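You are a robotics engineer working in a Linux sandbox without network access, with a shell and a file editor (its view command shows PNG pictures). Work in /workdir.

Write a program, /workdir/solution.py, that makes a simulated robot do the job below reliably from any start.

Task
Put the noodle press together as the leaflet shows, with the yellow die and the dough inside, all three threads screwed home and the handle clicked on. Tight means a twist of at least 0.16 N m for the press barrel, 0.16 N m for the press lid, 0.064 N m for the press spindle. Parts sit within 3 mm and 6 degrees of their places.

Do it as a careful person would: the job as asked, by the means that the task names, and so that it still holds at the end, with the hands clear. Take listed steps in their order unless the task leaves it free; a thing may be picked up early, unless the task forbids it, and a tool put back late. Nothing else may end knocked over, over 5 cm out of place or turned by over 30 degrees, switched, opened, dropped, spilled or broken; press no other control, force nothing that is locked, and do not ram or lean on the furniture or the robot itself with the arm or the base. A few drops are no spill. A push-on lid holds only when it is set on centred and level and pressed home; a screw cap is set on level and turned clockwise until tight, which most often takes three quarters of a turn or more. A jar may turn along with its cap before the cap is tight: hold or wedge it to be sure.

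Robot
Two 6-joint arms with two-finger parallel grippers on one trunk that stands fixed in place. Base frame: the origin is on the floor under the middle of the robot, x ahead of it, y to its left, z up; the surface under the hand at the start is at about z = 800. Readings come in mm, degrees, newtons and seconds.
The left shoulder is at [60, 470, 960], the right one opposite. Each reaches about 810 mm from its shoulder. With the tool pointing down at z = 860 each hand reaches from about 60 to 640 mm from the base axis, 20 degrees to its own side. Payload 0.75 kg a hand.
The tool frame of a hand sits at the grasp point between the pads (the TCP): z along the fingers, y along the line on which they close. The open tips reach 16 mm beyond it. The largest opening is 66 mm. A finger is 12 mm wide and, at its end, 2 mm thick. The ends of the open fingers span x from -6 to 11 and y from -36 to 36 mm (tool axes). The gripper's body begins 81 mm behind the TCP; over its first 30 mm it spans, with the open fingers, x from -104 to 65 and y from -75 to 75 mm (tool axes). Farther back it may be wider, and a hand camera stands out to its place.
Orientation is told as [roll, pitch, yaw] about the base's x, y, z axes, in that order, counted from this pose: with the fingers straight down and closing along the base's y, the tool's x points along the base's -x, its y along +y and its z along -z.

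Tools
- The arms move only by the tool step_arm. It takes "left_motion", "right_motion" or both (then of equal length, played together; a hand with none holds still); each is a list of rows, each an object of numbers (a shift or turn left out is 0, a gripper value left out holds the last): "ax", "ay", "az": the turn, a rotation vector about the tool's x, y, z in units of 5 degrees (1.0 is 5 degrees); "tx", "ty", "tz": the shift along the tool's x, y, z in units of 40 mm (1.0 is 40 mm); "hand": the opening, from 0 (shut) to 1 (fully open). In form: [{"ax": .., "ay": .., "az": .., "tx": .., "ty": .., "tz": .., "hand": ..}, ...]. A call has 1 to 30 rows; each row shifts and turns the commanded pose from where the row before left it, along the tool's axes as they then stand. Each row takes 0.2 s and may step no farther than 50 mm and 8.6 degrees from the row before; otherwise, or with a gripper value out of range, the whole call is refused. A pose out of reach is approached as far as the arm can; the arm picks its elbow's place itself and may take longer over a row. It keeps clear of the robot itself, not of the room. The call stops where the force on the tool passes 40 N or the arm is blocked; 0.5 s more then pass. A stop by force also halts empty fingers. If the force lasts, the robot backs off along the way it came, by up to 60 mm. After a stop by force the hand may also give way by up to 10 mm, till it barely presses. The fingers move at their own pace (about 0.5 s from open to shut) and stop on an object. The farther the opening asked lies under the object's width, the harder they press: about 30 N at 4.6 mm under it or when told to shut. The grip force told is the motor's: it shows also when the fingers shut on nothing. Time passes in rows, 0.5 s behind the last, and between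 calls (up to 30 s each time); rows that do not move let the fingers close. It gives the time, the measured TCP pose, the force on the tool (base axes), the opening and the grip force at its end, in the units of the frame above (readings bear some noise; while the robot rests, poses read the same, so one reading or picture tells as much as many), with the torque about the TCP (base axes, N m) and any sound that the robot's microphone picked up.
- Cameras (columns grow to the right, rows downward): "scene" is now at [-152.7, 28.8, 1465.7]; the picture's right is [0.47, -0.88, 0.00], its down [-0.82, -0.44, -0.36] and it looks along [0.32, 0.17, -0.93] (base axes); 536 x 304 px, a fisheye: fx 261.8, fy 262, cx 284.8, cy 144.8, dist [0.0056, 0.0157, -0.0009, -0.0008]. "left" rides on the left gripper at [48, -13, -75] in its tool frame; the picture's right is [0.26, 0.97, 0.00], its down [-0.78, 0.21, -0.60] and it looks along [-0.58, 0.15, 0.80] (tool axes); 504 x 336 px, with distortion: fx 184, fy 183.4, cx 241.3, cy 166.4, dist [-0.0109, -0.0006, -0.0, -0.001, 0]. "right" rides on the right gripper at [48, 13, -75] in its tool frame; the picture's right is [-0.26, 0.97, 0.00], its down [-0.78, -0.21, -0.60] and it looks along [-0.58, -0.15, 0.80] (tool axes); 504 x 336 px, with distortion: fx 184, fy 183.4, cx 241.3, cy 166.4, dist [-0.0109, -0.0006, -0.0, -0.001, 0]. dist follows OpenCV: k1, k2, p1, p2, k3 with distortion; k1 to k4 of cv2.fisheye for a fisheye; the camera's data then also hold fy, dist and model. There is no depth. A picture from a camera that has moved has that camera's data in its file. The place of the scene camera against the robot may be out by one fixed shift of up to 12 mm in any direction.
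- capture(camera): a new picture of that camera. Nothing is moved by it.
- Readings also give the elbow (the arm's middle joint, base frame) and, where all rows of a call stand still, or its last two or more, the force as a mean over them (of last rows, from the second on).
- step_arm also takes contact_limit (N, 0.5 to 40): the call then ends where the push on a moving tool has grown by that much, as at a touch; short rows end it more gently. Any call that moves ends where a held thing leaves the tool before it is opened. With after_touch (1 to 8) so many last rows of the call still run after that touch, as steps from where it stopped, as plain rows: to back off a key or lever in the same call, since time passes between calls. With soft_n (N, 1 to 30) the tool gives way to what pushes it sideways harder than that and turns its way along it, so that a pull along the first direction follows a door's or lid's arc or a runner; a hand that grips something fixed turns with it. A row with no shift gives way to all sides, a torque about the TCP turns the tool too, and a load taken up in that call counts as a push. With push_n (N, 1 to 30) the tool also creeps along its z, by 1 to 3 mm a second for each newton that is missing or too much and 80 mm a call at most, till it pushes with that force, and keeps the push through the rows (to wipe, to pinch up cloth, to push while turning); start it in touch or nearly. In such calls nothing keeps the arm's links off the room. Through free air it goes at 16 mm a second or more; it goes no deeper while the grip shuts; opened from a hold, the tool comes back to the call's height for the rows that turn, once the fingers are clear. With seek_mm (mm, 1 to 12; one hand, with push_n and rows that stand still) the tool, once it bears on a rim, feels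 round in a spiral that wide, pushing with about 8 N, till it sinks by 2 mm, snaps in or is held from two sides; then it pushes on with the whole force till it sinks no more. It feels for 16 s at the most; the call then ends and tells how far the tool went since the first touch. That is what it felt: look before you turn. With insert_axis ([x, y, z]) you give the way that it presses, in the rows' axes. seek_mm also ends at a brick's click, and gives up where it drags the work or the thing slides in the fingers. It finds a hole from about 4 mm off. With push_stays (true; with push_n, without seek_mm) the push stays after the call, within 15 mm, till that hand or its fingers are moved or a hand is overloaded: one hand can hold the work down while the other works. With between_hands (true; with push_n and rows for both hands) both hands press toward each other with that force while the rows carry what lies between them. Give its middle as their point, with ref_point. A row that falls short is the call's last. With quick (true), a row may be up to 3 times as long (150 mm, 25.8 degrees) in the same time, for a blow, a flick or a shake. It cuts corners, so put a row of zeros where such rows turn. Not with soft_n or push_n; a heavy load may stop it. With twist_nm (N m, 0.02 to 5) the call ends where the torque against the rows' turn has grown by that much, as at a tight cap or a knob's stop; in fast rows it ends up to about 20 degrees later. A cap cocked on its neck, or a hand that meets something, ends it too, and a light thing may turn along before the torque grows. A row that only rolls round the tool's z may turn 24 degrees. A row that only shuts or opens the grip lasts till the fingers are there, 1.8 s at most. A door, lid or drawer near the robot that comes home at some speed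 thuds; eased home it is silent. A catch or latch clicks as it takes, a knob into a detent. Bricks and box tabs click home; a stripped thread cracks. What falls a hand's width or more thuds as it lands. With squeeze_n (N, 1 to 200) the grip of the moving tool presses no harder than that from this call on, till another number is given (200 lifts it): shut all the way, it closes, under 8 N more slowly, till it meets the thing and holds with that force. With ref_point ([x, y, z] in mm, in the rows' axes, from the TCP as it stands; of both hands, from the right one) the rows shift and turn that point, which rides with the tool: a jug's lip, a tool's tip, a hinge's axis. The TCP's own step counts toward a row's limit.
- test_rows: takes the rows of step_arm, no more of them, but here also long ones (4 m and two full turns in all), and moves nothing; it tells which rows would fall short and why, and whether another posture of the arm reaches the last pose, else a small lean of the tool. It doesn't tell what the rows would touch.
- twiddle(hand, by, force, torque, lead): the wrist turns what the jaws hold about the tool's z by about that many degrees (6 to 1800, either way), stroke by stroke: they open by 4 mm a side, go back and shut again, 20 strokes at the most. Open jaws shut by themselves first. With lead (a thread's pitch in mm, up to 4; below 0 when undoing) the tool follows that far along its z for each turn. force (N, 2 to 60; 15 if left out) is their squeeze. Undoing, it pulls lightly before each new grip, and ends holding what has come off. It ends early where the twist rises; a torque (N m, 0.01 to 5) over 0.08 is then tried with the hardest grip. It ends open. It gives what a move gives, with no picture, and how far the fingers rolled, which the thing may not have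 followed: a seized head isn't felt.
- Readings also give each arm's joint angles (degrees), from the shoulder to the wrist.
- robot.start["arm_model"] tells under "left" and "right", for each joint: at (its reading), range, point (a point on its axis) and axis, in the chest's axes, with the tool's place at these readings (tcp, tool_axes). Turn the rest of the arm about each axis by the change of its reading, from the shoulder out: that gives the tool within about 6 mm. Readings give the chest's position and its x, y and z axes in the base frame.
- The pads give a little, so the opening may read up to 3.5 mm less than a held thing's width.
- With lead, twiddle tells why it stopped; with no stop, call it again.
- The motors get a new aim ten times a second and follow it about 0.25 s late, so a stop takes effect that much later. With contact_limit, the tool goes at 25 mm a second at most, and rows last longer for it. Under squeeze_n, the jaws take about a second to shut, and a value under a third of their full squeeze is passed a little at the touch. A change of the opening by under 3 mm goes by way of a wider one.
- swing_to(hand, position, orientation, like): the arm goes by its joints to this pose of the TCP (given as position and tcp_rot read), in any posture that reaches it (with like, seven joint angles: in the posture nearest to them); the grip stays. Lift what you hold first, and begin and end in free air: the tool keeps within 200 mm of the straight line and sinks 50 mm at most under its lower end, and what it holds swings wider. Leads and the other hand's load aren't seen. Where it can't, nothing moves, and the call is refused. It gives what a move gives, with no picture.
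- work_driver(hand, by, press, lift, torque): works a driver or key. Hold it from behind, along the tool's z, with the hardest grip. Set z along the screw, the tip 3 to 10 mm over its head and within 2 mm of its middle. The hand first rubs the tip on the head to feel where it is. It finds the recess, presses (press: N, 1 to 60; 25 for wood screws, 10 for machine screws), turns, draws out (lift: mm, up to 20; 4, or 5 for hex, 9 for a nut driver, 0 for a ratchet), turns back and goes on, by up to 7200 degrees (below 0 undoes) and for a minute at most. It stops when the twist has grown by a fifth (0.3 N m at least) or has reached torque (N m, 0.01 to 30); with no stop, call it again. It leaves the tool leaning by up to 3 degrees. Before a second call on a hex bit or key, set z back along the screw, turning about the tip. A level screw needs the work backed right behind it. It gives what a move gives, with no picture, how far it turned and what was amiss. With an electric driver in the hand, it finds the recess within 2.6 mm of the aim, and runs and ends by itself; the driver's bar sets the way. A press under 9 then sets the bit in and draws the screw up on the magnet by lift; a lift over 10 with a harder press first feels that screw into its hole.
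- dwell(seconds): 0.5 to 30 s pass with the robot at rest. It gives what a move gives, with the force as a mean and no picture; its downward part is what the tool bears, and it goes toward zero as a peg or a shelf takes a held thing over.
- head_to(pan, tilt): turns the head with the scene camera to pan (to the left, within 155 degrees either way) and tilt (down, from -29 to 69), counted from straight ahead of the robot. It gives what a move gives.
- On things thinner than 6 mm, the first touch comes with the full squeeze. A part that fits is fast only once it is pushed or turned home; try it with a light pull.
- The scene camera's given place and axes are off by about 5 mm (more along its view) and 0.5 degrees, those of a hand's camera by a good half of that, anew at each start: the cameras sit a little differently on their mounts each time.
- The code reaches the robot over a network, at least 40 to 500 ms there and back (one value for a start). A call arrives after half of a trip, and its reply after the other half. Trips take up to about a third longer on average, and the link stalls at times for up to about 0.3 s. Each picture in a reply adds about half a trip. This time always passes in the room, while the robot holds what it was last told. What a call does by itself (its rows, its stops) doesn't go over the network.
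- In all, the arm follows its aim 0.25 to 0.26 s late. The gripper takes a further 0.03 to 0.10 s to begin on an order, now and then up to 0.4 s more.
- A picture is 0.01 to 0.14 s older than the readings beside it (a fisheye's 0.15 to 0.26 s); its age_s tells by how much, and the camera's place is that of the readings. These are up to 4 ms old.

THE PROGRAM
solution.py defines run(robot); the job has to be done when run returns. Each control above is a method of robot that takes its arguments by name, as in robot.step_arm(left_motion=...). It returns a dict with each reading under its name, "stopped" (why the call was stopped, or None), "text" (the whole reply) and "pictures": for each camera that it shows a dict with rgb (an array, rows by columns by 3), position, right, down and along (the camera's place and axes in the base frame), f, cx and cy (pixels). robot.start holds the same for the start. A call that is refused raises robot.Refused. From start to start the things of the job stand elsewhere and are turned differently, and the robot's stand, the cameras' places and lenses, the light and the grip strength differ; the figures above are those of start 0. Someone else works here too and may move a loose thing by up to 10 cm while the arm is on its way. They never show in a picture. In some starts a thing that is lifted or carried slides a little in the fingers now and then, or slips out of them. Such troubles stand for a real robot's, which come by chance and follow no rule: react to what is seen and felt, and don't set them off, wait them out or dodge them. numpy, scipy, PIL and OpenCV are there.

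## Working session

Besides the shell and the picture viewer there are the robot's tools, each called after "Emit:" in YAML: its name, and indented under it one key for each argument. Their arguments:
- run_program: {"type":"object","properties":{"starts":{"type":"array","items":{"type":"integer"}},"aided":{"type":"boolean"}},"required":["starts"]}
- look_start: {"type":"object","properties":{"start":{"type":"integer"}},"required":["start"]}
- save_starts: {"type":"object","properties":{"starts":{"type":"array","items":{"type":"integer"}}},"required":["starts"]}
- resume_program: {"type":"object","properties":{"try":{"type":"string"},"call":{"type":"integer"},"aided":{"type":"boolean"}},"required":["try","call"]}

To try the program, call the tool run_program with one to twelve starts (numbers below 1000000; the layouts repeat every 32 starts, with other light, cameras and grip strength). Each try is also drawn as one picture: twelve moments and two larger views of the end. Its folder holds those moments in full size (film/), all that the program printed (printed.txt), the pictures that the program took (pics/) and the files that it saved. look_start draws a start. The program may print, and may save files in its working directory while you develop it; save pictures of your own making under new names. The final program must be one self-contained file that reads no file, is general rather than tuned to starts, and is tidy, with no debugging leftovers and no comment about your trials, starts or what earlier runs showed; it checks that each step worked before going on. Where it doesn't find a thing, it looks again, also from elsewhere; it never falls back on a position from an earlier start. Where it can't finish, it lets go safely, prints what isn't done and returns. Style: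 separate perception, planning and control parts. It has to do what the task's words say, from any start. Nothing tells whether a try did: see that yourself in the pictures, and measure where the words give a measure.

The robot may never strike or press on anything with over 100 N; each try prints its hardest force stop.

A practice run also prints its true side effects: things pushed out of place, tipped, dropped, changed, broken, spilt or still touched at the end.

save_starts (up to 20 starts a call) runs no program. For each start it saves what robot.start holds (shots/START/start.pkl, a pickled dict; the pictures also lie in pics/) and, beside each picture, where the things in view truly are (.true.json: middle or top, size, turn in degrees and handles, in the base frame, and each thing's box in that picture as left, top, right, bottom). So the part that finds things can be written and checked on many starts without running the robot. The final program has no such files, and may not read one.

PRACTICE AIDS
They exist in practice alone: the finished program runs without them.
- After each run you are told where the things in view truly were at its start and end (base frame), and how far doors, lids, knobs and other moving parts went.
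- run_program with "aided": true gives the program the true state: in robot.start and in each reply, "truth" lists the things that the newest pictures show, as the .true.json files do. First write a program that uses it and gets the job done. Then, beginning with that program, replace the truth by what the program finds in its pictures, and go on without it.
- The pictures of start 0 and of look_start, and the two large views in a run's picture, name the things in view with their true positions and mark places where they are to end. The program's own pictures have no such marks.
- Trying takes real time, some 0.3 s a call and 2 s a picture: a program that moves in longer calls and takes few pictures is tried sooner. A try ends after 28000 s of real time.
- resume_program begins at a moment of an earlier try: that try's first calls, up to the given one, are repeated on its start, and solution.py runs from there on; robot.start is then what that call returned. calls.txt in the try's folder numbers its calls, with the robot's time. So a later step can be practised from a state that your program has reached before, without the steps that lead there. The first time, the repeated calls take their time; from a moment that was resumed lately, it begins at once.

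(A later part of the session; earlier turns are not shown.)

```bash
cd /workdir; cat src/a_geometry.py src/b_models.py
```

```text
"""Puts the noodle press together: die, barrel, dough, piston, lid, spindle, handle.

The file has five parts: geometry, models of the things, perception, planning and control,
followed by the job itself. Lengths are in mm, angles in degrees, poses are 4 x 4 matrices.
"""
from copy import copy
from dataclasses import dataclass, field
from functools import cached_property, lru_cache
from itertools import product

import cv2
import numpy as np
from scipy.optimize import least_squares
from scipy.spatial import ConvexHull
from scipy.spatial.transform import Rotation

# ======================================================================================
# Geometry
# ======================================================================================

X, Y, Z = np.eye(3)


def unit(v):
    v = np.asarray(v, float)
    return v / np.maximum(np.linalg.norm(v, axis=-1, keepdims=True), 1e-12)


def norm(v):
    return float(np.linalg.norm(v))


def rot(vector):
    """Rotation matrix of a rotation vector."""
    return cv2.Rodrigues(np.radians(np.asarray(vector, float)))[0]


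def rotvec(matrix):
    return Rotation.from_matrix(matrix[:3, :3]).as_rotvec(degrees=True)


def pose(position=(0, 0, 0), rotation=None):
    out = np.eye(4)
    out[:3, 3] = position
    if rotation is not None:
        out[:3, :3] = rotation[:3, :3]
    return out


def shift(x=0.0, y=0.0, z=0.0):
    return pose((x, y, z))


def turn(axis, angle):
    return pose(rotation=rot(np.asarray(axis, float) * angle))


def inv(t):
    return pose(-t[:3, :3].T @ t[:3, 3], t[:3, :3].T)


def apply(t, points):
    return np.asarray(points, float) @ t[:3, :3].T + t[:3, 3]


def nudge(t, step):
    """The pose moved by a shift and a rotation vector, both in its own axes."""
    return t @ pose(step[:3], rot(step[3:]))


def offset(a, b):
    """The step that nudges pose a into pose b."""
    d = inv(a) @ b
    return np.concatenate([d[:3, 3], rotvec(d)])


def angle_between(a, b):
    return float(np.degrees(np.arctan2(norm(np.cross(a, b)), np.dot(a, b))))


def swing(a, b):
    """The shortest rotation that takes direction a to direction b."""
    axis = np.cross(a, b)
    if norm(axis) < 1e-9:
        axis = np.cross(a, X if abs(a[0]) < 0.9 else Y)
    return rot(unit(axis) * angle_between(a, b))


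def heading(v):
    return float(np.degrees(np.arctan2(v[1], v[0])))


def wrap(angle, period=360.0):
    return (angle + period / 2) % period - period / 2


def tilt(t):
    return angle_between(t[:3, 2], Z)


class Solid:
    """A convex prism along its own z: a cylinder (with a bore and rounded rims, if any) or an extruded polygon."""

    def __init__(self, colour, z0, z1, radius=0.0, bore=0.0, polygon=None, frame=None, ribs=False, fillet=0.0):
        self.colour, self.z0, self.z1, self.radius, self.bore, self.fillet = colour, z0, z1, radius, bore, fillet
        self.frame = np.eye(4) if frame is None else frame
        self.to_own = inv(self.frame)
        self.ribs = ribs
        self.polygon = None if polygon is None else np.array(polygon, float)
        if polygon is not None:
            self.sides = np.roll(self.polygon, -1, 0) - self.polygon
            self.normals = unit(self.sides[:, ::-1] * [1, -1])
            self.levels = (self.normals * self.polygon).sum(1)

    @cached_property
    def ball(self):
        """The middle and the radius of a sphere round the solid."""
        across = self.radius or np.linalg.norm(self.polygon, axis=1).max()
        return apply(self.frame, Z * (self.z0 + self.z1) / 2), np.hypot(across, (self.z1 - self.z0) / 2)

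    def _loop(self, spacing, radius):
        """Points round the cross-section, and the outward normals there."""
        if self.polygon is None:
            count = max(10, int(2 * np.pi * radius / spacing))
            angles = np.arange(count) * 2 * np.pi / count
            normals = np.column_stack([np.cos(angles), np.sin(angles)])
            return normals * radius, normals
        lengths = np.linalg.norm(self.sides, axis=1)
        ends = np.cumsum(lengths)
        along = np.arange(spacing / 2, ends[-1], spacing)
        side = np.searchsorted(ends, along)
        share = 1 - (ends[side] - along) / lengths[side]
        return self.polygon[side] + self.sides[side] * share[:, None], self.normals[side]

    def edges(self, eye, spacing):
        """Edge samples as seen from the eye: points, tangents, ways off the solid, and shifts due to rounding."""
        eye = apply(self.to_own, eye)
        found = []
        for radius, side in ((self.radius, 1), (self.bore, -1))[:2 if self.bore else 1]:
            xy, normals = self._loop(spacing, radius)
            flat = np.zeros(len(xy))
            tangents = np.column_stack([-normals[:, 1], normals[:, 0], flat])
            for z, up in ((self.z0, -1), (self.z1, 1)):
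                points = np.column_stack([xy, flat + z])
                outward = np.column_stack([side * normals, flat + (up if side > 0 else 0)])
                rounding = np.zeros_like(points)
                if self.fillet and side > 0:
                    across = unit(np.cross(tangents, points - eye))
                    share = (across * outward).sum(1, keepdims=True)
                    rounding = self.fillet * (np.where(np.abs(share) > 1, across * np.sign(share), unit(outward)) - outward)
                found.append((points, tangents, outward, rounding))
        if self.polygon is not None:
            corners = self.polygon if self.ribs else []
            outward = unit(self.normals + np.roll(self.normals, 1, 0))
        elif norm(eye[:2]) > self.radius:
            spread = np.arccos(self.radius / norm(eye[:2]))
            angles = np.arctan2(eye[1], eye[0]) + np.array([spread, -spread])
            outward = np.column_stack([np.cos(angles), np.sin(angles)])
            corners = outward * self.radius
        else:
            corners = outward = []
        length = self.z1 - self.z0 - 2 * self.fillet
        count = max(1, int(length / spacing))
        ladder = np.outer(self.z0 + self.fillet + (np.arange(count) + 0.5) * length / count, Z)
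        for corner, out in zip(corners, outward):
            found.append((ladder + [*corner, 0], 0 * ladder + Z, 0 * ladder + [*out, 0], 0 * ladder))
        points, *directions = (np.concatenate(column) for column in zip(*found))
        return apply(self.frame, points), *(direction @ self.frame[:3, :3].T for direction in directions)

    def entry(self, eye, points, margin=0.0):
        """Where the rays from the eye through the points enter (1 is at the point; inf is a miss)."""
        eye = apply(self.to_own, eye)
        rays = apply(self.to_own, points) - eye
        normals, levels = np.array([Z, -Z]), np.array([self.z1, -self.z0])
        if self.polygon is not None:
            normals = np.vstack([normals, np.c_[self.normals, np.zeros(len(self.normals))]])
            levels = np.concatenate([levels, self.levels])
        slope = rays @ normals.T
        slope[np.abs(slope) < 1e-9] = 1e-9
        cross = (levels + margin - normals @ eye) / slope
        near = np.maximum(np.where(slope < 0, cross, 0).max(1), 0)
        far = np.where(slope > 0, cross, np.inf).min(1)
        if self.polygon is None:
            a = np.maximum((rays[:, :2] ** 2).sum(1), 1e-9)
            middle = -(rays[:, :2] @ eye[:2]) / a
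            square = middle ** 2 - (eye[:2] @ eye[:2] - (self.radius + margin) ** 2) / a
            half = np.sqrt(np.maximum(square, 0))
            near = np.maximum(near, middle - half)
            far = np.where(square > 0, np.minimum(far, middle + half), -1)
        return np.where(near < far, near, np.inf)

    def distance(self, points):
        """Signed distance of the points from the solid (exact enough near it)."""
        own = apply(self.to_own, points)
        if self.polygon is None:
            radial = np.hypot(own[:, 0], own[:, 1])
            across = np.maximum(radial - self.radius, self.bore - radial if self.bore else -np.inf)
        else:
            across = (own[:, :2] @ self.normals.T - self.levels).max(1)
        along = np.maximum(own[:, 2] - self.z1, self.z0 - own[:, 2])
        return np.where((across > 0) & (along > 0), np.hypot(across, along), np.maximum(across, along))

    def skin(self, spacing):
        """Points on the side faces and the ends."""
        xy, _ = self._loop(spacing, self.radius)
        middle = xy.mean(0)
        heights = np.linspace(self.z0, self.z1, max(2, int((self.z1 - self.z0) / spacing) + 1))
        layers = [np.c_[xy, np.full(len(xy), z)] for z in heights]
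        layers += [np.c_[(xy[::2] + middle) / 2, np.full(len(xy[::2]), z)] for z in (self.z0, self.z1)]
        return apply(self.frame, np.vstack(layers))

    def moved(self, t):
        return Solid(self.colour, self.z0, self.z1, self.radius, self.bore, self.polygon, t @ self.frame, self.ribs,
                     self.fillet)


class Hull:
    """The convex hull of some points."""

    def __init__(self, corners):
        self.corners = np.array(corners, float)
        hull = ConvexHull(self.corners)
        self.faces = hull.simplices
        self.planes = np.unique(hull.equations.round(5), axis=0)

    @property
    def ball(self):
        middle = self.corners.mean(0)
        return middle, np.linalg.norm(self.corners - middle, axis=1).max()

    def entry(self, eye, points, margin=0.0):
        slope = (points - eye) @ self.planes[:, :3].T
        slope[np.abs(slope) < 1e-9] = 1e-9
        cross = (margin - self.planes @ np.r_[eye, 1]) / slope
        near = np.where(slope < 0, cross, 0).max(1).clip(0)
        return np.where(near < np.where(slope > 0, cross, np.inf).min(1), near, np.inf)

    def distance(self, points):
        return (points @ self.planes[:, :3].T + self.planes[:, 3]).max(1)

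    def skin(self, spacing):
        points = [self.corners]
        for face in self.corners[self.faces]:
            count = int(np.ceil(np.linalg.norm(face - np.roll(face, 1, 0), axis=1).max() / spacing))
            shares = [(i, j, count - i - j) for i in range(count + 1) for j in range(count + 1 - i)]
            points.append(np.array(shares) / count @ face)
        points = np.vstack(points)
        return points[np.sort(np.unique(np.round(points / spacing), axis=0, return_index=True)[1])]

    def moved(self, t):
        other = copy(self)
        other.corners, other.planes = apply(t, self.corners), self.planes @ inv(t)
        return other


def box(x0, x1, y0, y1, z0, z1):
    return Hull([(x, y, z) for x in (x0, x1) for y in (y0, y1) for z in (z0, z1)])


def placed(solids, t):
    return [solid.moved(t) for solid in solids]


def rectangle(x0, x1, y0, y1):
    return [(x0, y0), (x1, y0), (x1, y1), (x0, y1)]


def rounded_rectangle(half_x, half_y, corner):
    return [((half_x - corner) * sx + corner * np.cos(a), (half_y - corner) * sy + corner * np.sin(a))
            for k, (sx, sy) in enumerate([(1, 1), (-1, 1), (-1, -1), (1, -1)])
            for a in np.radians(90 * k + np.array([0, 30, 60, 90]))]


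# ======================================================================================
# Models of the things and of the robot
# ======================================================================================

COUNTER = 800.0
BOARD = 810.0
SIDEWAYS = pose(rotation=np.array([Y, Z, X]).T)
LEG = [(-72, 0), (72, 0), (72, 8), (30, 62), (-30, 62), (-72, 8)]

STAND = [Solid("red", 62, 70, polygon=rounded_rectangle(85, 40, 12)),
         Solid("red", 69.6, 83.6, polygon=LEG, frame=SIDEWAYS, ribs=True),
         Solid("red", -83.6, -69.6, polygon=LEG, frame=SIDEWAYS, ribs=True),
         Solid("steel", 70, 82, 21.7, bore=16.1)]


@dataclass(frozen=True, eq=False)
class Part:
    """A part of the press. It stands on z = 0 and has its axis along z, the way it goes in."""
    name: str
    solids: list
    tilts: tuple            # at which it may come to rest, the usual ones first
    round: bool = True      # about its axis

    @property
    def height(self):
        return self.solids[-1 if self.round else 0].z1

    @cached_property
    def skin(self):
        return np.vstack([solid.skin(7) for solid in self.solids])

    def middle(self, where):
        return apply(where, Z * self.height / 2)

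    def lowest(self, where):
        return apply(where, self.skin)[:, 2].min()

    @cached_property
    def postures(self):
        """Poses in which it may rest on z = 0 with its middle over the origin, close enough to find it from."""
        radius = np.linalg.norm(self.skin - Z * self.height / 2, axis=1).max()
        found = []
        for angle in self.tilts:
            count = np.pi * radius / 4.5 * (np.sin(np.radians(angle)) if self.round else 0.5 if angle % 180 == 0 else 1)
            for bearing in np.linspace(0, 360 if angle % 180 else 180, max(1, round(count)), endpoint=False):
                where = turn(Z, bearing) @ turn(X, angle) @ shift(z=-self.height / 2)
                found.append(shift(z=-self.lowest(where)) @ where)
        return found


DIE = Part("die", [Solid("yellow", 0, 6.5, 15), Solid("yellow", 6.5, 16, 22, fillet=0.4)], (0, 24, 90, 156, 180))
BARREL = Part("barrel", [Solid("steel", 0, 88.5, 25.6, bore=22.7), Solid("steel", 88.5, 100, 25.6, bore=22.7)],
              (0, 12, 90, 180))
DOUGH = Part("dough", [Solid("beige", 0, 49.5, 20.5, fillet=3)], (0, 22, 48, 70, 90))
PISTON = Part("piston", [Solid("black", 0, 11, 22, fillet=0.5), Solid("black", 11, 23, 11, fillet=0.5)],
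              (0, 21, 90, 138, 180))
LID = Part("lid", [Solid("red", 0, 17.5, 29.6), Solid("red", 17.5, 31.5, 13, bore=6.3)], (0, 15, 90, 140, 180))
SPINDLE = Part("spindle", [Solid("steel", 0, 62, 5.7), Solid("steel", 62, 78, 13), Solid("steel", 78, 92, 4.7)], (0, 84))
HANDLE = Part("handle", [Solid("black", 0, 32, 12, fillet=0.5),
                         Solid("brown", -56.5, 56.5, 8, frame=shift(z=23.5) @ SIDEWAYS, fillet=3.5)],
              (0, 90, 180), round=False)
PARTS = (DIE, BARREL, DOUGH, PISTON, LID, SPINDLE, HANDLE)

DOWN = pose(rotation=np.diag([-1.0, 1.0, -1.0]))
MAX_OPENING = 66.0

# One finger in the tool's frame, with y counted from its inner face, and the rest of the gripper.
FINGER = [Hull([(8, 0.3, 17.5), (-2, 0.1, 17), (8, 2.3, 16), (-2, 2.3, 16), (17, 24, -30), (18, 4, -30),
                (-26, 6.5, -50), (-22, 22, -50), (17, 30, -50), (18, 6, -50)]),
          Hull([(17, 4, -30), (17, 24, -30), (25, 5, -39), (25, 25, -39), (29, 6, -47), (29, 26, -47),
                (29, 6, -56), (29, 26, -56), (24, 8, -80), (24, 30, -80), (-25, 6.5, -50), (-22, 26, -50),
                (-18, 10, -80), (-18, 30, -80)])]
PALM = [box(-32, 30, -75, 75, -115, -78), box(-108, -32, -24, 24, -148, -90), box(30, 68, -28, 28, -115, -70),
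        box(-30, 45, -35, 35, -215, -115)]
# The three edges of a finger that its camera sees against the room.
FINGER_EDGES = [((6.0, 0.4, 17.5), (0.1, 0.2, 17.0), 6), ((-3.4, 0.5, 12.8), (-18.7, 4.7, -30.0), 24),
                ((8.6, 1.9, 14.9), (12.4, 12.5, -6.1), 16)]
TRUNK = box(-300, 125, -560, 560, 700, 900)
MIRROR = np.diag([1.0, -1.0, 1.0, 1.0])


def fingers(opening):
    one = placed(FINGER, shift(y=max(opening, 0) / 2))
    return one + placed(one, MIRROR)


class Arm:
    """Kinematics of one arm as its motors tell them."""

    def __init__(self, side, start):
        model = start["arm_model"][side]
        points = np.array(model["point"]) + start["chest position"]
        self.shoulder, elbow, wrist = points[1], points[3], points[5]
        self.upper, self.fore = norm(elbow - self.shoulder), norm(wrist - elbow)
        self.hand = norm(np.array(model["tcp"]) + start["chest position"] - wrist)
        self.mirror = np.sign(model["axis"][0][2])
        forward = rot(Z * self.mirror * model["at"][0])[:, 0]
        upper = elbow - self.shoulder
        self.crank = np.degrees(np.arctan2(upper @ forward, upper[2])) - model["at"][1]
        self.low, self.high = np.delete(np.array(model["range"]), 2, axis=0).T

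    def links(self, q):
        """The elbow, the wrist and the tool's pose."""
        base = rot(Z * self.mirror * q[0])
        elbow = self.shoulder + base @ rot(Y * (q[1] + self.crank))[:, 2] * self.upper
        fore = base @ rot(Y * (q[1] + q[2]))
        wrist = elbow + fore[:, 2] * self.fore
        tool = fore @ rot(Z * self.mirror * q[3]) @ rot(Y * q[4]) @ rot(Z * self.mirror * q[5])
        return elbow, wrist, pose(wrist + tool[:, 2] * self.hand, tool)

    def forward(self, q):
        return self.links(q)[2]

    def inverse(self, tool):
        """Joint angles with the elbow up and the forearm least rolled; None beyond the arm's length."""
        wrist = tool[:3, 3] - tool[:3, 2] * self.hand - self.shoulder
        span = norm(wrist)
        if not 120 < span < self.upper + self.fore - 0.5:
            return None
        base = heading(wrist)
        raised = np.degrees(np.arccos((self.upper ** 2 + span ** 2 - self.fore ** 2) / (2 * self.upper * span)))
        bent = np.degrees(np.arccos((span ** 2 - self.upper ** 2 - self.fore ** 2) / (2 * self.upper * self.fore)))
        shoulder, elbow = angle_between(wrist, Z) - raised - self.crank, bent + self.crank
        rest = (rot(Z * base) @ rot(Y * (shoulder + elbow))).T @ tool[:3, :3]
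        roll, pitch, spin = heading(rest[:, 2]), angle_between(rest[:, 2], Z), heading([-rest[2, 0], rest[2, 1]])
        if abs(roll) > 90 and pitch < 60:
            roll, pitch, spin = wrap(roll + 180), -pitch, wrap(spin + 180)
        return np.array([self.mirror * base, shoulder, elbow, self.mirror * roll, pitch, self.mirror * spin])

    def room(self, q):
        """How far the joints are from their ends and the elbow from being stretched."""
        return min((q - self.low).min(), (self.high - q).min(), q[2] - self.crank - 12)

    def loads(self, q):
        """Rough torques of the arm's weight on the shoulder and the elbow (N m)."""
        elbow, wrist, tool = self.links(q)
        ahead = rot(Z * self.mirror * q[0])[:, 0]
        masses = np.array([0.8, 0.8, 0.9]) * 9.81e-3
        levers = np.array([(self.shoulder + elbow) / 2, (elbow + wrist) / 2, wrist + 80 * tool[:3, 2]]) @ ahead
        return np.array([masses @ (levers - self.shoulder @ ahead), masses[1:] @ (levers[1:] - elbow @ ahead)])
```

```bash
cd /workdir; cat src/c_vision.py
```

```text
# ======================================================================================
# Perception: pictures and fitting models to them
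# ======================================================================================

BORDER = 70
SKEWS = [np.radians(np.cross(axis, np.eye(3))) for axis in (X, Y, Z)]


def ramp(values, low, high):
    return np.clip((values - low) / (high - low), 0, 1)


def blur(image, sigma):
    return cv2.GaussianBlur(image, (0, 0), sigma)


def sample(image, uv):
    """Bilinear values of an image at an array of pixel positions."""
    grid = np.ascontiguousarray(uv, np.float32).reshape(uv.shape[0], -1, 2)
    values = cv2.remap(image, grid, None, cv2.INTER_LINEAR, borderMode=cv2.BORDER_REPLICATE)
    return values.reshape(uv.shape[:-1] + image.shape[2:])


def told_pose(picture):
    """The camera's pose as the robot tells it."""
    u, _, v = np.linalg.svd(np.array([picture["right"], picture["down"], picture["along"]]).T)
    return pose(picture["position"], u @ v)


class View:
    """A picture, the best estimate of its camera's pose, and the things that stand in front of the scene."""

    def __init__(self, picture, camera, screens=()):
        self.rgb = picture["rgb"]
        self.size = np.array(self.rgb.shape[1::-1])
        self.focal = np.array([picture["f"], picture.get("fy", picture["f"])])
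        self.centre = np.array([picture["cx"], picture["cy"]])
        self.dist = np.array(picture["dist"], float)
        self.fisheye = picture["model"] == "fisheye"
        self.camera = camera
        self.screens = list(screens)

    @property
    def eye(self):
        return self.camera[:3, 3]

    def project(self, points):
        """Pixel positions of points in the base frame."""
        own = (np.asarray(points, float) - self.eye) @ self.camera[:3, :3]
        k = self.dist
        if self.fisheye:
            across = np.maximum(np.hypot(own[..., 0], own[..., 1]), 1e-9)
            angle = np.arctan2(across, own[..., 2])
            bent = angle * np.polyval([k[3], k[2], k[1], k[0], 1], angle ** 2)
            return own[..., :2] * (bent / across)[..., None] * self.focal + self.centre
        x, y = np.moveaxis(np.clip(own[..., :2] / np.maximum(own[..., 2:], 1.0), -3, 3), -1, 0)
        square = x * x + y * y
        gain = 1 + square * (k[0] + square * (k[1] + square * k[4]))
        return np.stack([x * gain + 2 * k[2] * x * y + k[3] * (square + 2 * x * x),
                         y * gain + k[2] * (square + 2 * y * y) + 2 * k[3] * x * y], -1) * self.focal + self.centre

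    def rays(self, uv):
        """Directions in the base frame along which the pixels look."""
        flat = (np.asarray(uv, float) - self.centre) / self.focal
        radius = np.maximum(np.linalg.norm(flat, axis=-1, keepdims=True), 1e-9)
        straight = radius
        for _ in range(4):
            straight = radius / (1 + self.dist[0] * straight ** 2 + self.dist[1] * straight ** 4)
        angle = straight if self.fisheye else np.arctan(straight)
        return np.concatenate([flat / radius * np.sin(angle), np.cos(angle)], -1) @ self.camera[:3, :3].T

    def on_level(self, uv, height):
        rays = self.rays(uv)
        return self.eye + rays * (height - self.eye[2]) / np.minimum(rays[..., 2:], -1e-3)

    def shows(self, points, screens=()):
        """Which of the points are in the picture and not hidden."""
        uv = self.project(points)
        seen = ((points - self.eye) @ self.camera[:3, 2] > 15) & ((uv > 3) & (uv < self.size - 4)).all(1)
        for solid in self.screens + list(screens):
            seen &= solid.entry(self.eye, points, 0.8) > 1
        return seen

    @cached_property
    def lab(self):
        return blur(cv2.cvtColor(self.rgb.astype(np.float32) / 255, cv2.COLOR_RGB2Lab), 0.7)

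    @cached_property
    def colours(self):
        """For each colour of the models, how well each pixel matches it. Most of a picture is grey."""
        red, green, blue = np.moveaxis(np.log(blur(self.rgb.astype(np.float32), 0.8) + 2), 2, 0)
        redness, warmth, light = red - green, (red + green) / 2 - blue, np.exp((red + green + blue) / 3)
        redness, warmth, light = redness - np.median(redness), warmth - np.median(warmth), light / np.percentile(light, 97)
        grey = ramp(np.hypot(redness, 0.8 * (warmth + 0.04)), 0.25, 0.1)
        return {"yellow": ramp(warmth - 1.8 * np.abs(redness), 0.02, 0.25) * ramp(warmth, 0.25, 0.45) * ramp(redness, 0, 0.08),
                "red": ramp(redness, 0.25, 0.55) * ramp(warmth / np.maximum(redness, 0.1), 1.1, 0.8),
                "brown": ramp(redness, 0.12, 0.25) * ramp(redness, 0.9, 0.65) * ramp(warmth / np.maximum(redness, 0.1), 0.4, 0.65)
                * ramp(warmth / np.maximum(redness, 0.1), 2.0, 1.4),
                "beige": ramp(warmth + redness, 0.07, 0.15) * ramp(warmth + redness, 0.6, 0.4) * ramp(light, 0.2, 0.35),
                "black": grey * (0.3 + 0.7 * ramp(light, 0.55, 0.3)) * ramp(warmth, 0.12, 0.02),
                "steel": (0.4 + 0.6 * grey) * (0.4 + 0.6 * ramp(light, 0.95, 0.75)) * (0.5 + 0.5 * ramp(light, 0.12, 0.25))}

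    @cached_property
    def grain(self):
        return edge_directions(self.lab, 2.0)

    def covered(self, solids):
        """A mask of the pixels that those convex solids cover."""
        mask = np.zeros(self.rgb.shape[:2], np.float32)
        for solid in solids:
            points = solid.skin(12)
            points = points[(points - self.eye) @ self.camera[:3, 2] > 3]
            if len(points) > 2:
                cv2.fillConvexPoly(mask, cv2.convexHull(self.project(points).round().astype(np.int32)), 1.0)
        return mask


def edge_directions(lab, faint):
    """Per pixel the cosine and sine of twice the edge normal's angle, scaled down where the edge is faint."""
    dx, dy = (cv2.Scharr(lab, cv2.CV_32F, *order) / 16 for order in ((1, 0), (0, 1)))
    xx, yy, xy = (blur((a * b).sum(2), 0.7) for a, b in ((dx, dx), (dy, dy), (dx, dy)))
    return np.stack([xx - yy, 2 * xy], -1) / (xx + yy + faint ** 2)[..., None]


def doubled(normals):
    return np.column_stack([normals[:, 0] ** 2 - normals[:, 1] ** 2, 2 * normals[:, 0] * normals[:, 1]])


@dataclass
class Outline:
    """Visible edge samples of a shape in a view."""
    points: np.ndarray      # in the shape's own frame
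    uv: np.ndarray
    normals: np.ndarray     # in the picture, leading off the solid
    inside: np.ndarray      # index of the solid seen on the inner side
    outside: np.ndarray     # and on the outer side; -1 is the background
    share: float            # how much of the outline is in sight

    def __len__(self):
        return len(self.uv)

    @property
    def weights(self):
        """Edges against the background count most, edges within the shape may well not show."""
        return np.where(self.outside < 0, 1.0, 0.4)


def outline(view, solids, where, screens=(), pixels=3.0, whole=False):
    """The shape's edges; with whole, also those that are hidden by other things or out of the picture."""
    eye = apply(inv(where), view.eye)
    spacing = pixels * max(norm(eye - solids[0].ball[0]), 70) / view.focal[0]
    edges = [np.concatenate(column) for column in zip(*(solid.edges(eye, spacing) for solid in solids))]
    facing = np.min([solid.entry(eye, edges[0], -0.15) for solid in solids], 0) > 0.999
    seen = facing if whole else facing & view.shows(apply(where, edges[0]), screens)
    points, tangents, outward, rounding = (column[seen] for column in edges)
    across = unit(np.cross(tangents, points - eye))
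    across *= np.where((across * outward).sum(1) < 0, -1, 1)[:, None]
    across *= 0.7 * np.linalg.norm(points - eye, axis=1)[:, None] / view.focal[0]
    entries = np.array([solid.entry(eye, np.vstack([points - across, points + across])) for solid in solids])
    hit = np.where(np.isfinite(entries.min(0)), entries.argmin(0), -1)
    points = points + rounding
    uv, along, off = view.project(apply(where, np.array([points, points + 0.1 * tangents, points + across])))
    normals = unit((along - uv)[:, ::-1] * [1, -1])
    normals *= np.where(((off - uv) * normals).sum(1) < 0, -1, 1)[:, None]
    return Outline(points, uv, normals, hit[:len(points)], hit[len(points):], seen.sum() / max(facing.sum(), 1))


def find_edges(view, uv, normals, sigma):
    """For each sample, the distance along its normal to the likeliest edge, and the faith in that edge."""
    steps = np.arange(-1, 1.001, 1 / np.ceil(max(7, 5 * sigma + 2))) * np.ceil(max(7, 5 * sigma + 2)) / 2
    profiles = sample(view.lab, uv[:, None] + normals[:, None] * steps[:, None])
    slope = np.linalg.norm(profiles[:, 2:] - profiles[:, :-2], axis=2)
    before, here, after = slope[:, :-2], slope[:, 1:-1], slope[:, 2:]
    peak = (here >= before) & (here > after)
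    place = steps[2:-2] + peak * 0.25 * (before - after) / np.minimum(before - 2 * here + after, -1e-6)
    weight = peak * here ** 2.5 / (here ** 2 + 2.5 ** 2) * np.exp(-0.5 * (place / sigma) ** 2)
    total = weight.sum(1)
    return (weight * place).sum(1) / (total + 1e-9), total / (total + 0.5)


@dataclass
class Fit:
    pose: np.ndarray
    score: float = 0.0      # how well the edges and the colours agree with the pictures, up to 1
    share: float = 0.0      # how much of the shape is in sight
    information: np.ndarray = field(default_factory=lambda: np.zeros((6, 6)))


def agreement(view, solids, line):
    """How well a picture shows an outline: edges that run its way, with the right colours inside."""
    across = np.array([(sample(view.grain, line.uv + line.normals * step) * doubled(line.normals)).sum(1)
                       for step in (-0.6, 0, 0.6)]).max(0)
    colour = np.zeros(len(line))
    for index, solid in enumerate(solids):
        colour += (line.inside == index) * sample(view.colours[solid.colour], line.uv - 2.2 * line.normals)
    return max(np.average(across, weights=line.weights), 0) * np.sqrt(colour.sum() / max((line.inside >= 0).sum(), 1))


def refine(views, solids, guess, spread=(30, 30, 30, 8, 8, 8), sigmas=(4, 3, 2, 1.5, 1, 1, 0.8), screens=(), slack=0.0):
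    """Moves a shape till its edges lie on those in the views.

    spread tells how far the guess may be off, slack how far the other cameras may be off against the last.
    """
    prior = np.diag(1 / np.square(np.concatenate([spread, np.full(3 * len(views) - 3, max(slack, 1e-3))])))
    where, shifts = guess, np.zeros((len(views), 3))
    information, lines = 0 * prior, []
    for sigma in sigmas:
        lines = [(k, view, outline(view, solids, where @ pose(shifts[k]), screens)) for k, view in enumerate(views)]
        lines = [(k, view, line) for k, view, line in lines if len(line) >= 8]
        if not lines:
            return Fit(guess)
        for _ in range(2):
            information, pull = 0 * prior, np.zeros(len(prior))
            for k, view, line in lines:
                moves = [0 * line.points + axis for axis in (X, Y, Z)] + [line.points @ skew for skew in SKEWS]
                moved = view.project(apply(where, line.points + shifts[k] + 0.01 * np.array(moves + [0 * line.points])))
                line.uv = moved[-1]
                error, faith = find_edges(view, line.uv, line.normals, sigma)
                jacobian = np.zeros((len(line), len(prior) + 3))
                jacobian[:, :6] = ((moved[:-1] - line.uv) * line.normals).sum(2).T / 0.01
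                jacobian[:, 6 + 3 * k:9 + 3 * k] = jacobian[:, :3]
                jacobian = jacobian[:, :-3]
                weight = faith * np.where(line.inside == line.outside, 0.4, 1) / (1.5 * sigma) ** 2
                information += jacobian.T @ (jacobian * weight[:, None])
                pull += jacobian.T @ (weight * error)
            back = np.concatenate([offset(where, guess), -shifts[:-1].ravel()])
            step = np.linalg.solve(information + prior, pull + prior @ back)
            where = nudge(where, step[:6])
            shifts[:-1] += step[6:].reshape(-1, 3)
    shares = [line.share for _, _, line in lines]
    score = np.average([agreement(view, solids, line) for _, view, line in lines], weights=shares)
    return Fit(where, score, max(shares), information[:6, :6])


def search(view, part, centres, reach, screens=()):
    """Tries the part's postures at all places within reach of the centres; gives fits, the best first."""
    distance = np.median([norm(centre - view.eye) for centre in centres])
    scale = min(1.0, distance / view.focal[0] / 2.4)
    clear = 1 - view.covered(view.screens + list(screens))

    def shrunk(image):
        small = cv2.resize(image, None, fx=scale, fy=scale, interpolation=cv2.INTER_AREA)
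        return cv2.copyMakeBorder(small, *[BORDER] * 4, cv2.BORDER_CONSTANT, value=0)

    def small(uv):
        return np.round((uv + 0.5) * scale - 0.5 + BORDER).astype(int)

    lab = cv2.resize(view.lab, None, fx=scale, fy=scale, interpolation=cv2.INTER_AREA)
    grain = cv2.copyMakeBorder(edge_directions(lab, 2.0), *[BORDER] * 4, cv2.BORDER_CONSTANT, value=0)
    angles = np.arange(12) * np.pi / 6
    maps = [grain @ np.float32([np.cos(angle), np.sin(angle)]) * shrunk(clear) for angle in angles]
    maps = np.array(maps + [shrunk(view.colours[solid.colour] * clear) for solid in part.solids])
    found = []
    for centre in centres:
        corners = small(view.project(centre + reach * np.array([X + Y, X - Y, Y - X, -X - Y]) + Z * part.height / 3))
        low, high = np.maximum(corners.min(0), BORDER), np.minimum(corners.max(0), np.array(maps.shape[:0:-1]) - BORDER)
        if (high - low).min() < 2 or maps[-1, low[1] - 6:high[1] + 6, low[0] - 6:high[0] + 6].max() < 0.4:
            continue
        windows = np.lib.stride_tricks.sliding_window_view(maps, tuple(high - low)[::-1], axis=(1, 2))
        limit = np.array(windows.shape[2:0:-1]) - 1
        for posture in part.postures:
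            where = pose(centre) @ posture
            line = outline(view, part.solids, where, pixels=2 / scale, whole=True)
            middle = view.project(part.middle(where))
            on, inner = (np.clip(small(uv) - small(middle) + low, 0, limit)
                         for uv in (line.uv, line.uv - line.normals * 1.3 / scale))
            bins = np.round(np.arctan2(line.normals[:, 1], line.normals[:, 0]) * 12 / np.pi).astype(int) % 12
            edges = np.tensordot(np.float32(line.weights / line.weights.sum()), windows[bins, on[:, 1], on[:, 0]], 1)
            votes = edges * windows[12 + line.inside[::2].clip(0), inner[::2, 1], inner[::2, 0]].mean(0)
            peak = np.array(np.unravel_index(votes.argmax(), votes.shape)[::-1]) + low
            place = view.on_level(middle + (peak - small(middle)) / scale, part.middle(where)[2])
            found.append(Fit(pose(place - part.middle(where)) @ where, votes.max()))
    return sorted(found, key=lambda fit: -fit.score)


def distinct(part, fits, count, per_place):
    """The first fits that differ from each other, with no more than per_place at one place."""
    kept = []
    for fit in fits:
        near = [other for other in kept if norm(part.middle(other.pose) - part.middle(fit.pose)) < 22]
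        if len(near) < per_place and all(angle_between(other.pose[:3, 2], fit.pose[:3, 2]) > 14 for other in near):
            kept.append(fit)
            if len(kept) == count:
                break
    return kept


def fit_mount(shots, nominal):
    """How the camera sits on its mount, from (picture, opening) pairs: the step and its information."""
    prior = np.diag(1 / np.square(Calibration.ARM_SPREAD[8:]))
    views = [(View(picture, nominal), opening) for picture, opening in shots]
    points = np.vstack([np.linspace(a, b, count) for a, b, count in FINGER_EDGES])
    tangents = np.vstack([np.tile(unit(np.subtract(b, a)), (count, 1)) for a, b, count in FINGER_EDGES])
    step = np.zeros(6)
    for sigma in (6, 6, 5, 4, 4, 3, 3, 2, 2, 1.5, 1, 1, 0.8):
        information, pull = np.zeros((6, 6)), np.zeros(6)
        for view, opening in views:
            for side in ([1, 1, 1], [1, -1, 1]):
                edge = (points + Y * opening / 2) * side
                moved = []
                for change in np.vstack([0.01 * np.eye(6), np.zeros(6)]):
                    view.camera = nudge(nominal, step + change)
                    moved.append(view.project(edge))
                uv = moved.pop()
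                normals = unit((view.project(edge + 0.1 * tangents * side) - uv)[:, ::-1] * [1, -1])
                error, faith = find_edges(view, uv, normals, sigma)
                jacobian = ((np.array(moved) - uv) * normals).sum(2).T / 0.01
                weight = (faith / (1.5 * sigma)) ** 2
                information += jacobian.T @ (jacobian * weight[:, None])
                pull += jacobian.T @ (weight * error)
        step = step + np.linalg.solve(information + prior, pull - prior @ step)
    return step, information


def search_stand(view, solids, guess, reach):
    """Slides the stand's outline over the picture's red patches, up to reach pixels from the guess."""
    red = blur(ramp(view.lab[..., 1], 12, 22), 1.5)
    steps = np.arange(-reach, reach + 1, 2)
    slides = np.stack(np.meshgrid(steps, steps), -1).reshape(-1, 2)
    middle = apply(guess, 70 * Z)
    colours = np.array([solid.colour == "red" for solid in solids] + [False], float)
    best = (-1.0, guess)
    for twist in (0, -4, 4):
        for nearer in (0, -0.06, 0.06):
            trial = pose((view.eye - middle) * nearer) @ guess @ turn(Z, twist)
            line = outline(view, solids, trial, pixels=6)
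            sign = colours[line.inside] - colours[line.outside]
            if np.count_nonzero(sign) < 10:
                continue
            uv, normals = line.uv[sign != 0, None] + slides, line.normals[sign != 0, None]
            votes = ((sample(red, uv - 2 * normals) - sample(red, uv + 2 * normals)) * sign[sign != 0, None]).mean(0)
            if votes.max() > best[0]:
                towards = view.rays(view.project(middle) + slides[votes.argmax()])
                about_eye = pose(view.eye, swing(middle - view.eye, towards)) @ pose(-view.eye)
                best = (votes.max(), about_eye @ trial)
    return best[1]


class Calibration:
    """Learns where the hands and their cameras truly are, and where the stand is, from views of the stand.

    It is an iterated Kalman filter. Per arm it holds six joint offsets, the give of the shoulder and
    the elbow, and the camera's seat on its mount; for the stand it holds x, y and the turn.
    """
    ARM_MEAN = [0] * 6 + [0.1, 0.33] + [0] * 6
    ARM_SPREAD = [1.5, 1.5, 1.5, 3, 3, 3, 0.08, 0.2, 1.8, 1.8, 4, 0.3, 0.3, 0.3]
    SLOTS = {"left": slice(0, 14), "right": slice(14, 28)}
    NOISE = np.diag(np.square([0.4, 0.4, 0.4, 0.25, 0.25, 0.2]))
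    SOCKET = shift(z=80)

    def __init__(self, arms, mounts):
        self.arms, self.mounts = arms, mounts
        self.state = np.array(self.ARM_MEAN * 2 + [0] * 3, float)
        self.covariance = np.diag(np.square(self.ARM_SPREAD * 2 + [1] * 3))

    def errors(self, side, q, state=None):
        own = (self.state if state is None else state)[self.SLOTS[side]]
        return own[:6] + np.concatenate([[0], own[6:8] * self.arms[side].loads(q), [0, 0, 0]])

    def tool(self, side, q, state=None):
        return self.arms[side].forward(q + self.errors(side, q, state))

    def mount(self, side, state=None):
        return nudge(self.mounts[side], (self.state if state is None else state)[self.SLOTS[side]][8:])

    def camera(self, side, q, state=None):
        return self.tool(side, q, state) @ self.mount(side, state)

    def joints(self, side, tool):
        """The readings at which the tool is truly at that pose, or None."""
        true = self.arms[side].inverse(tool)
        return None if true is None else true - self.errors(side, true - self.errors(side, true))

    def stand(self, state=None):
        x, y, yaw = (self.state if state is None else state)[28:]
        return pose((x, y, COUNTER), rot(Z * yaw))

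    def set_mount(self, side, step, information):
        slots = np.arange(len(self.state))[self.SLOTS[side]][8:]
        self.state[slots] = step
        self.covariance[slots, :] = self.covariance[:, slots] = 0
        self.covariance[np.ix_(slots, slots)] = (np.linalg.inv(information + np.diag(1 / np.square(self.ARM_SPREAD[8:])))
                                                 + np.diag(np.square([0.3, 0.3, 0.5, 0, 0, 0])))

    def set_stand(self, where, spread, turned):
        self.state[28:] = [where[0, 3], where[1, 3], heading(where[:3, 0])]
        self.covariance[28:, :] = self.covariance[:, 28:] = 0
        self.loosen_stand(spread, turned)

    def loosen_stand(self, spread, turned):
        self.covariance[28:, 28:] += np.diag(np.square([spread, spread, turned]))

    def observe(self, side, q, seen, information):
        """Takes in the stand's pose as seen from a hand's camera; False if it does not agree with the rest."""
        def miss(state):
            return offset(seen @ self.SOCKET, inv(self.camera(side, q, state)) @ self.stand(state) @ self.SOCKET)

        lever = np.eye(6)
        lever[0, 4], lever[1, 3] = np.radians(self.SOCKET[2, 3]), -np.radians(self.SOCKET[2, 3])
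        noise = self.NOISE + lever @ np.linalg.inv(information + 1e-4 * np.eye(6)) @ lever.T
        state = self.state
        for _ in range(3):
            residual = miss(state)
            jacobian = np.array([miss(state + 0.01 * step) - residual for step in np.eye(len(state))]).T / 0.01
            innovation = -residual + jacobian @ (state - self.state)
            expected = np.linalg.inv(jacobian @ self.covariance @ jacobian.T + noise)
            gain = self.covariance @ jacobian.T @ expected
            state = self.state + gain @ innovation
        if innovation @ expected @ innovation > 40:
            return False
        self.state, self.covariance = state, self.covariance - gain @ jacobian @ self.covariance
        return True
```

```bash
cd /workdir; cat src/e_planning.py src/f_control.py
```

```text
# ======================================================================================
# Planning
# ======================================================================================

PLENTY = 40.0       # clearances beyond this are not told apart


@lru_cache(maxsize=None)
def gripper_skin(opening):
    """Points on the gripper in the tool's frame, densest at the fingertips."""
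    blades = fingers(opening)
    tips = np.vstack([blade.skin(4) for blade in blades[::2]])
    return np.vstack([tips[tips[:, 2] > -8]] + [blade.skin(13) for blade in blades] + [part.skin(26) for part in PALM])


def clearance(points, solids, floor=COUNTER):
    """For each point, how far it is from the solids and the floor."""
    gaps = np.minimum(points[:, 2] - floor, 2 * PLENTY)
    low, high = points.min(0), points.max(0)
    for solid in solids:
        middle, radius = solid.ball
        if norm(middle - np.clip(middle, low, high)) < radius + 2 * PLENTY:
            near = ((points - middle) ** 2).sum(1) < (radius + 2 * PLENTY) ** 2
            gaps[near] = np.minimum(gaps[near], solid.distance(points[near]))
    return gaps


def aimed(bearing, lean, spin=0.0):
    """The orientation of a tool that points down, leans towards a bearing and is rolled about itself."""
    return turn(Z, bearing) @ turn(Y, -lean) @ DOWN @ turn(Z, spin)


class Reach:
    """Tells where one arm can go, and by which way."""
    FOREARM = 32.0
    SIGHT = unit([-0.31, 0, 0.95])      # in the tool's frame: the camera looks this way over the fingertips

    def __init__(self, side, calibration):
        self.side, self.calibration, self.arm = side, calibration, calibration.arms[side]

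    def joints(self, tool):
        q = self.calibration.joints(self.side, tool)
        return q if q is not None and self.arm.room(q) > 2 else None

    def strain(self, q):
        """How poorly the arm is placed for fine work: stretched, near a joint's end or with a straight wrist."""
        return (2.0 * ramp(q[2] - self.arm.crank, 50, 12) ** 2 + 1.5 * ramp(self.arm.room(q), 12, 0) ** 2
                + 2.0 * ramp(abs(q[4]), 28, 5) ** 2 + (q[3] / 90) ** 2)

    def gap(self, q, opening, obstacles, load=None):
        """The clearance of the forearm, the gripper and its load (points in the tool's frame)."""
        elbow, wrist, tool = self.arm.links(q + self.calibration.errors(self.side, q))
        skin = gripper_skin(2 * round(opening / 2))
        points = apply(tool, skin if load is None else np.vstack([skin, load]))
        return min(clearance(points, obstacles + [TRUNK]).min(), PLENTY,
                   clearance(np.linspace(elbow, wrist, 8), obstacles).min() - self.FOREARM)

    def between(self, start, goal, pace):
        """Joint readings from start (left out) to goal, the tool moving by about pace in each."""
        travel = norm(self.arm.forward(goal)[:3, 3] - self.arm.forward(start)[:3, 3])
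        count = int(np.ceil(max(np.abs(goal - start).max() * 5.4 / pace, travel / pace, 1)))
        return list(np.linspace(start, goal, count + 1)[1:])

    def raised(self, q, height, drawn):
        """Readings with the tool lifted to a height, and drawn in towards the shoulder at least that far."""
        tool = self.calibration.tool(self.side, q)
        inward = unit((self.arm.shoulder - tool[:3, 3]) * [1, 1, 0])
        for further in (0, 30, 60, 100, 150):
            q = self.joints(pose(inward * (drawn + further) + Z * max(height - tool[2, 3], 0)) @ tool)
            if q is not None:
                return q
        return None

    def route(self, start, goal, opening, obstacles, load=None, margin=25.0):
        """Corner postures of the lowest way to the goal that keeps the margin, else of the clearest; or None."""
        ends = [self.calibration.tool(self.side, q)[:3, 3] for q in (start, goal)]
        end_gaps = [self.gap(q, opening, obstacles, load) for q in (start, goal)]

        def spare(corners, beat):
            least = np.inf
            for a, b in zip([start] + corners, corners):
                for q in self.between(a, b, 25):
                    place = self.calibration.tool(self.side, q)[:3, 3]
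                    wanted = min([margin] + [gap - 3 + 0.15 * norm(place - end) for gap, end in zip(end_gaps, ends)])
                    least = min(least, self.gap(q, opening, obstacles, load) - wanted)
                    if least < beat:
                        return least
            return least

        top = max(end[2] for end in ends)
        options = [[goal]]
        for drawn, height in product((0, 90), top + np.array([0, 40, 90, 150, 230])):
            up, down = self.raised(start, height, drawn), self.raised(goal, height, drawn)
            lift, sink = (self.raised(q, min(height, end[2] + 90), 0) for q, end in zip((start, goal), ends))
            options.append([lift, up, down, sink, goal] if drawn else [up, down, goal])
        best, most = None, -0.6 * margin
        for corners in options:
            if all(q is not None for q in corners) and (least := spare(corners, most)) > most:
                best, most = corners, least
                if most >= 0:
                    break
        return best

    def viewpoints(self, target, distance, obstacles, start, earlier=(), slant=33.0):
        """Postures from which the camera sees the target, the best first; earlier lines of sight are shunned."""
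        bearing = heading(target - self.arm.shoulder)
        options = []
        for swung, lean, spin in product((0, -30, 30, -60, 60), (-15, 0, 15, 30, 45, 60), (0, -50, 50, -100, 100, -150, 150)):
            tool = aimed(bearing + swung, lean, spin)
            sight = tool[:3, :3] @ self.SIGHT
            tool[:3, 3] = target - sight * distance - tool[:3, :3] @ self.calibration.mounts[self.side][:3, 3]
            q = self.joints(tool)
            if q is not None:
                alike = sum(4 * ramp(angle_between(sight, other), 50, 0) ** 2 for other in earlier)
                cost = ((angle_between(sight, -Z) - slant) / 18) ** 2 + np.abs(q - start).max() / 150
                options.append((cost + alike + 0.5 * self.strain(q), q, target - sight * distance))
        for _, q, eye in sorted(options, key=lambda option: option[0]):
            around = target + 12 * np.array([X, -X, Y, -Y])
            hidden = any((solid.entry(eye, around) < 1 - 30 / distance).any() for solid in obstacles)
            if not hidden and self.gap(q, MAX_OPENING, obstacles) > 22:
                yield q


# ======================================================================================
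# Control
# ======================================================================================

def told_tool(reply, side):
    turned = Rotation.from_euler("xyz", reply[side + "_tcp_rot"], degrees=True).as_matrix()
    return pose(reply[side + "_position"], turned @ DOWN[:3, :3])


def row(step):
    return dict(zip(("tx", "ty", "tz", "ax", "ay", "az"), map(float, np.r_[step[:3] / 40, step[3:] / 5])))


STILL = {"tz": 0.0}


class Hand:
    """Moves one arm to true poses, allowing for the calibration and for the friction of the joints."""
    FRICTION = np.array([0.12, 0.58, 0.42, 0.14, 0.24, 0.08])
    LEAST_STEP = np.array([0.1, 0.16, 0.14, 0.16, 0.2, 0.25])
    SAG = np.array([0, -0.5, 0.2, 0, 0, 0])

    def __init__(self, robot, side, arm, calibration):
        self.robot, self.side, self.arm, self.calibration = robot, side, arm, calibration
        self.reach = Reach(side, calibration)
        self.band = self.FRICTION.copy()
        self.wound = np.zeros(6)        # where each joint is in its dead band, from -1 to 1
        self.read(robot.start)

    def read(self, reply):
        self.reply = reply
        self.q = self.sharpened(np.delete(reply[self.side + "_joint angles"], 2), told_tool(reply, self.side))
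        self.opening = reply[self.side + "_opening"]
        self.force = np.array(reply[self.side + "_ft_force"])
        self.torque = np.array(reply[self.side + "_ft_torque"])
        return reply

    def sharpened(self, q, tool):
        """Joint angles near q that agree with the tool's pose, which is told more finely."""
        scale = np.array([1, 1, 1, 2, 2, 2])
        here = self.arm.forward(q)
        jacobian = np.array([offset(here, self.arm.forward(q + 0.01 * e)) * scale for e in np.eye(6)]).T / 0.01
        return q + np.linalg.solve(jacobian.T @ jacobian + 0.3 * np.eye(6), jacobian.T @ (offset(here, tool) * scale))

    @property
    def tool(self):
        return self.calibration.tool(self.side, self.q)

    def call(self, rows, **options):
        return self.read(self.robot.step_arm(**{self.side + "_motion": rows}, **options))

    def follow(self, path, rest=0, opening=None, **options):
        """Runs through a list of joint readings; False if the arm was stopped on the way."""
        begin, wound = self.q, self.wound
        previous, rows = begin, []
        aim = self.arm.forward(begin + self.SAG + self.band * wound)
        for q in path:
            change = q - previous
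            wound = np.where(np.abs(change) > 0.02, np.sign(change), wound)
            goal = self.arm.forward(q + self.SAG + self.band * wound)
            step = offset(aim, goal)
            count = int(np.ceil(max(norm(step[:3]) / 49, norm(step[3:]) / 8.4, 1e-9)))
            for k in range(count):
                part = offset(aim, goal) / (count - k)
                rows.append(row(part))
                aim = nudge(aim, part)
            previous = q
        rows += [STILL] * rest
        if opening is not None:
            rows[0] = dict(rows[0], hand=float(opening / MAX_OPENING))
        for first in range(0, len(rows), 30):
            reply = self.call(rows[first:first + 30], **options)
            if reply["stopped"] or any("out of reach" in key for key in reply):
                self.wound = np.zeros(6)
                return False
        self.note_lag(begin, path[-1], wound)
        return True

    def note_lag(self, begin, goal, wound):
        """Joints that moved are at the edge of their dead band; the others are somewhere inside it."""
        moved, swung = self.q - begin, np.abs(wound - self.wound)
        if np.abs(moved).max() < 8:
            beyond = np.clip((self.q - goal) * wound, -0.4, 0.4) + 0.03
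            self.band = np.clip(self.band - 0.12 * beyond * swung, 0.3 * self.FRICTION, 2 * self.FRICTION)
        inside = np.clip(wound + (goal - self.q) / self.band, -1, 1)
        self.wound = np.where((np.abs(moved) > 0.05) & (moved * wound > 0), wound, inside)

    def line(self, goal, pace=30.0, turn_pace=6.0):
        """Joint readings along the straight way to a true pose, or None if it leaves the arm's reach."""
        start = self.tool
        step = offset(start, goal)
        count = int(np.ceil(max(norm(step[:3]) / pace, norm(step[3:]) / turn_pace, 1e-9)))
        path = [self.calibration.joints(self.side, nudge(start, step * (k + 1) / count)) for k in range(count)]
        return None if any(q is None for q in path) else path

    def settle(self, goal, within=1.0, tries=4):
        """Takes out what is left between the tool and its goal; joints that are near enough stay put."""
        for _ in range(tries):
            left = offset(self.tool, goal)
            q = self.calibration.joints(self.side, goal)
            if q is None:
                return False
            off = np.abs(q - self.q) > self.LEAST_STEP
            if not off.any() or (norm(left[:3] * [1, 1, 0.6]) < within and norm(left[3:5]) < 0.7 * within):
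                break
            if not self.follow([np.where(off, q, self.q)]):
                return False
        return True

    def slide(self, goal, within=None, pace=30.0, **options):
        path = self.line(goal, pace)
        if path is None or not self.follow(path, **options):
            return False
        return within is None or self.settle(goal, within)

    def sweep(self, q, **options):
        """Moves by the joints to those readings."""
        travel = norm(self.arm.forward(q)[:3, 3] - self.arm.forward(self.q)[:3, 3])
        count = int(np.ceil(max(np.abs(q - self.q).max() / 7.5, travel / 40, 1)))
        return self.follow([self.q + (q - self.q) * (k + 1) / count for k in range(count)], **options)

    def travel(self, corners, pace=40.0):
        """Moves by the joints through those postures; False if the arm was stopped or did not get there."""
        path = []
        for a, b in zip([self.q] + corners, corners):
            if np.abs(b - a).max() > 0.01:
                path += self.reach.between(a, b, pace)
        if path and not self.follow(path, rest=1):
            return False
        if np.abs(self.q - corners[-1]).max() > 20:
            goal = self.arm.forward(corners[-1] + self.SAG)
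            turned = Rotation.from_matrix(goal[:3, :3] @ DOWN[:3, :3].T).as_euler("xyz", degrees=True)
            try:
                self.read(self.robot.swing_to(hand=self.side, position=goal[:3, 3].tolist(), orientation=turned.tolist(),
                                              like=np.insert(corners[-1], 2, 0).tolist()))
            except self.robot.Refused:
                return False
            self.wound = np.zeros(6)
        return np.abs(self.q - corners[-1]).max() <= 20

    def open_to(self, width, **options):
        return self.call([{"hand": float(np.clip(width / MAX_OPENING, 0, 1))}], **options)

    def look(self):
        picture = self.robot.capture(camera=self.side)["pictures"][self.side]
        self.q = self.sharpened(self.q, told_pose(picture) @ inv(self.calibration.mounts[self.side]))
        return View(picture, self.calibration.camera(self.side, self.q), placed(fingers(self.opening), self.tool))
```

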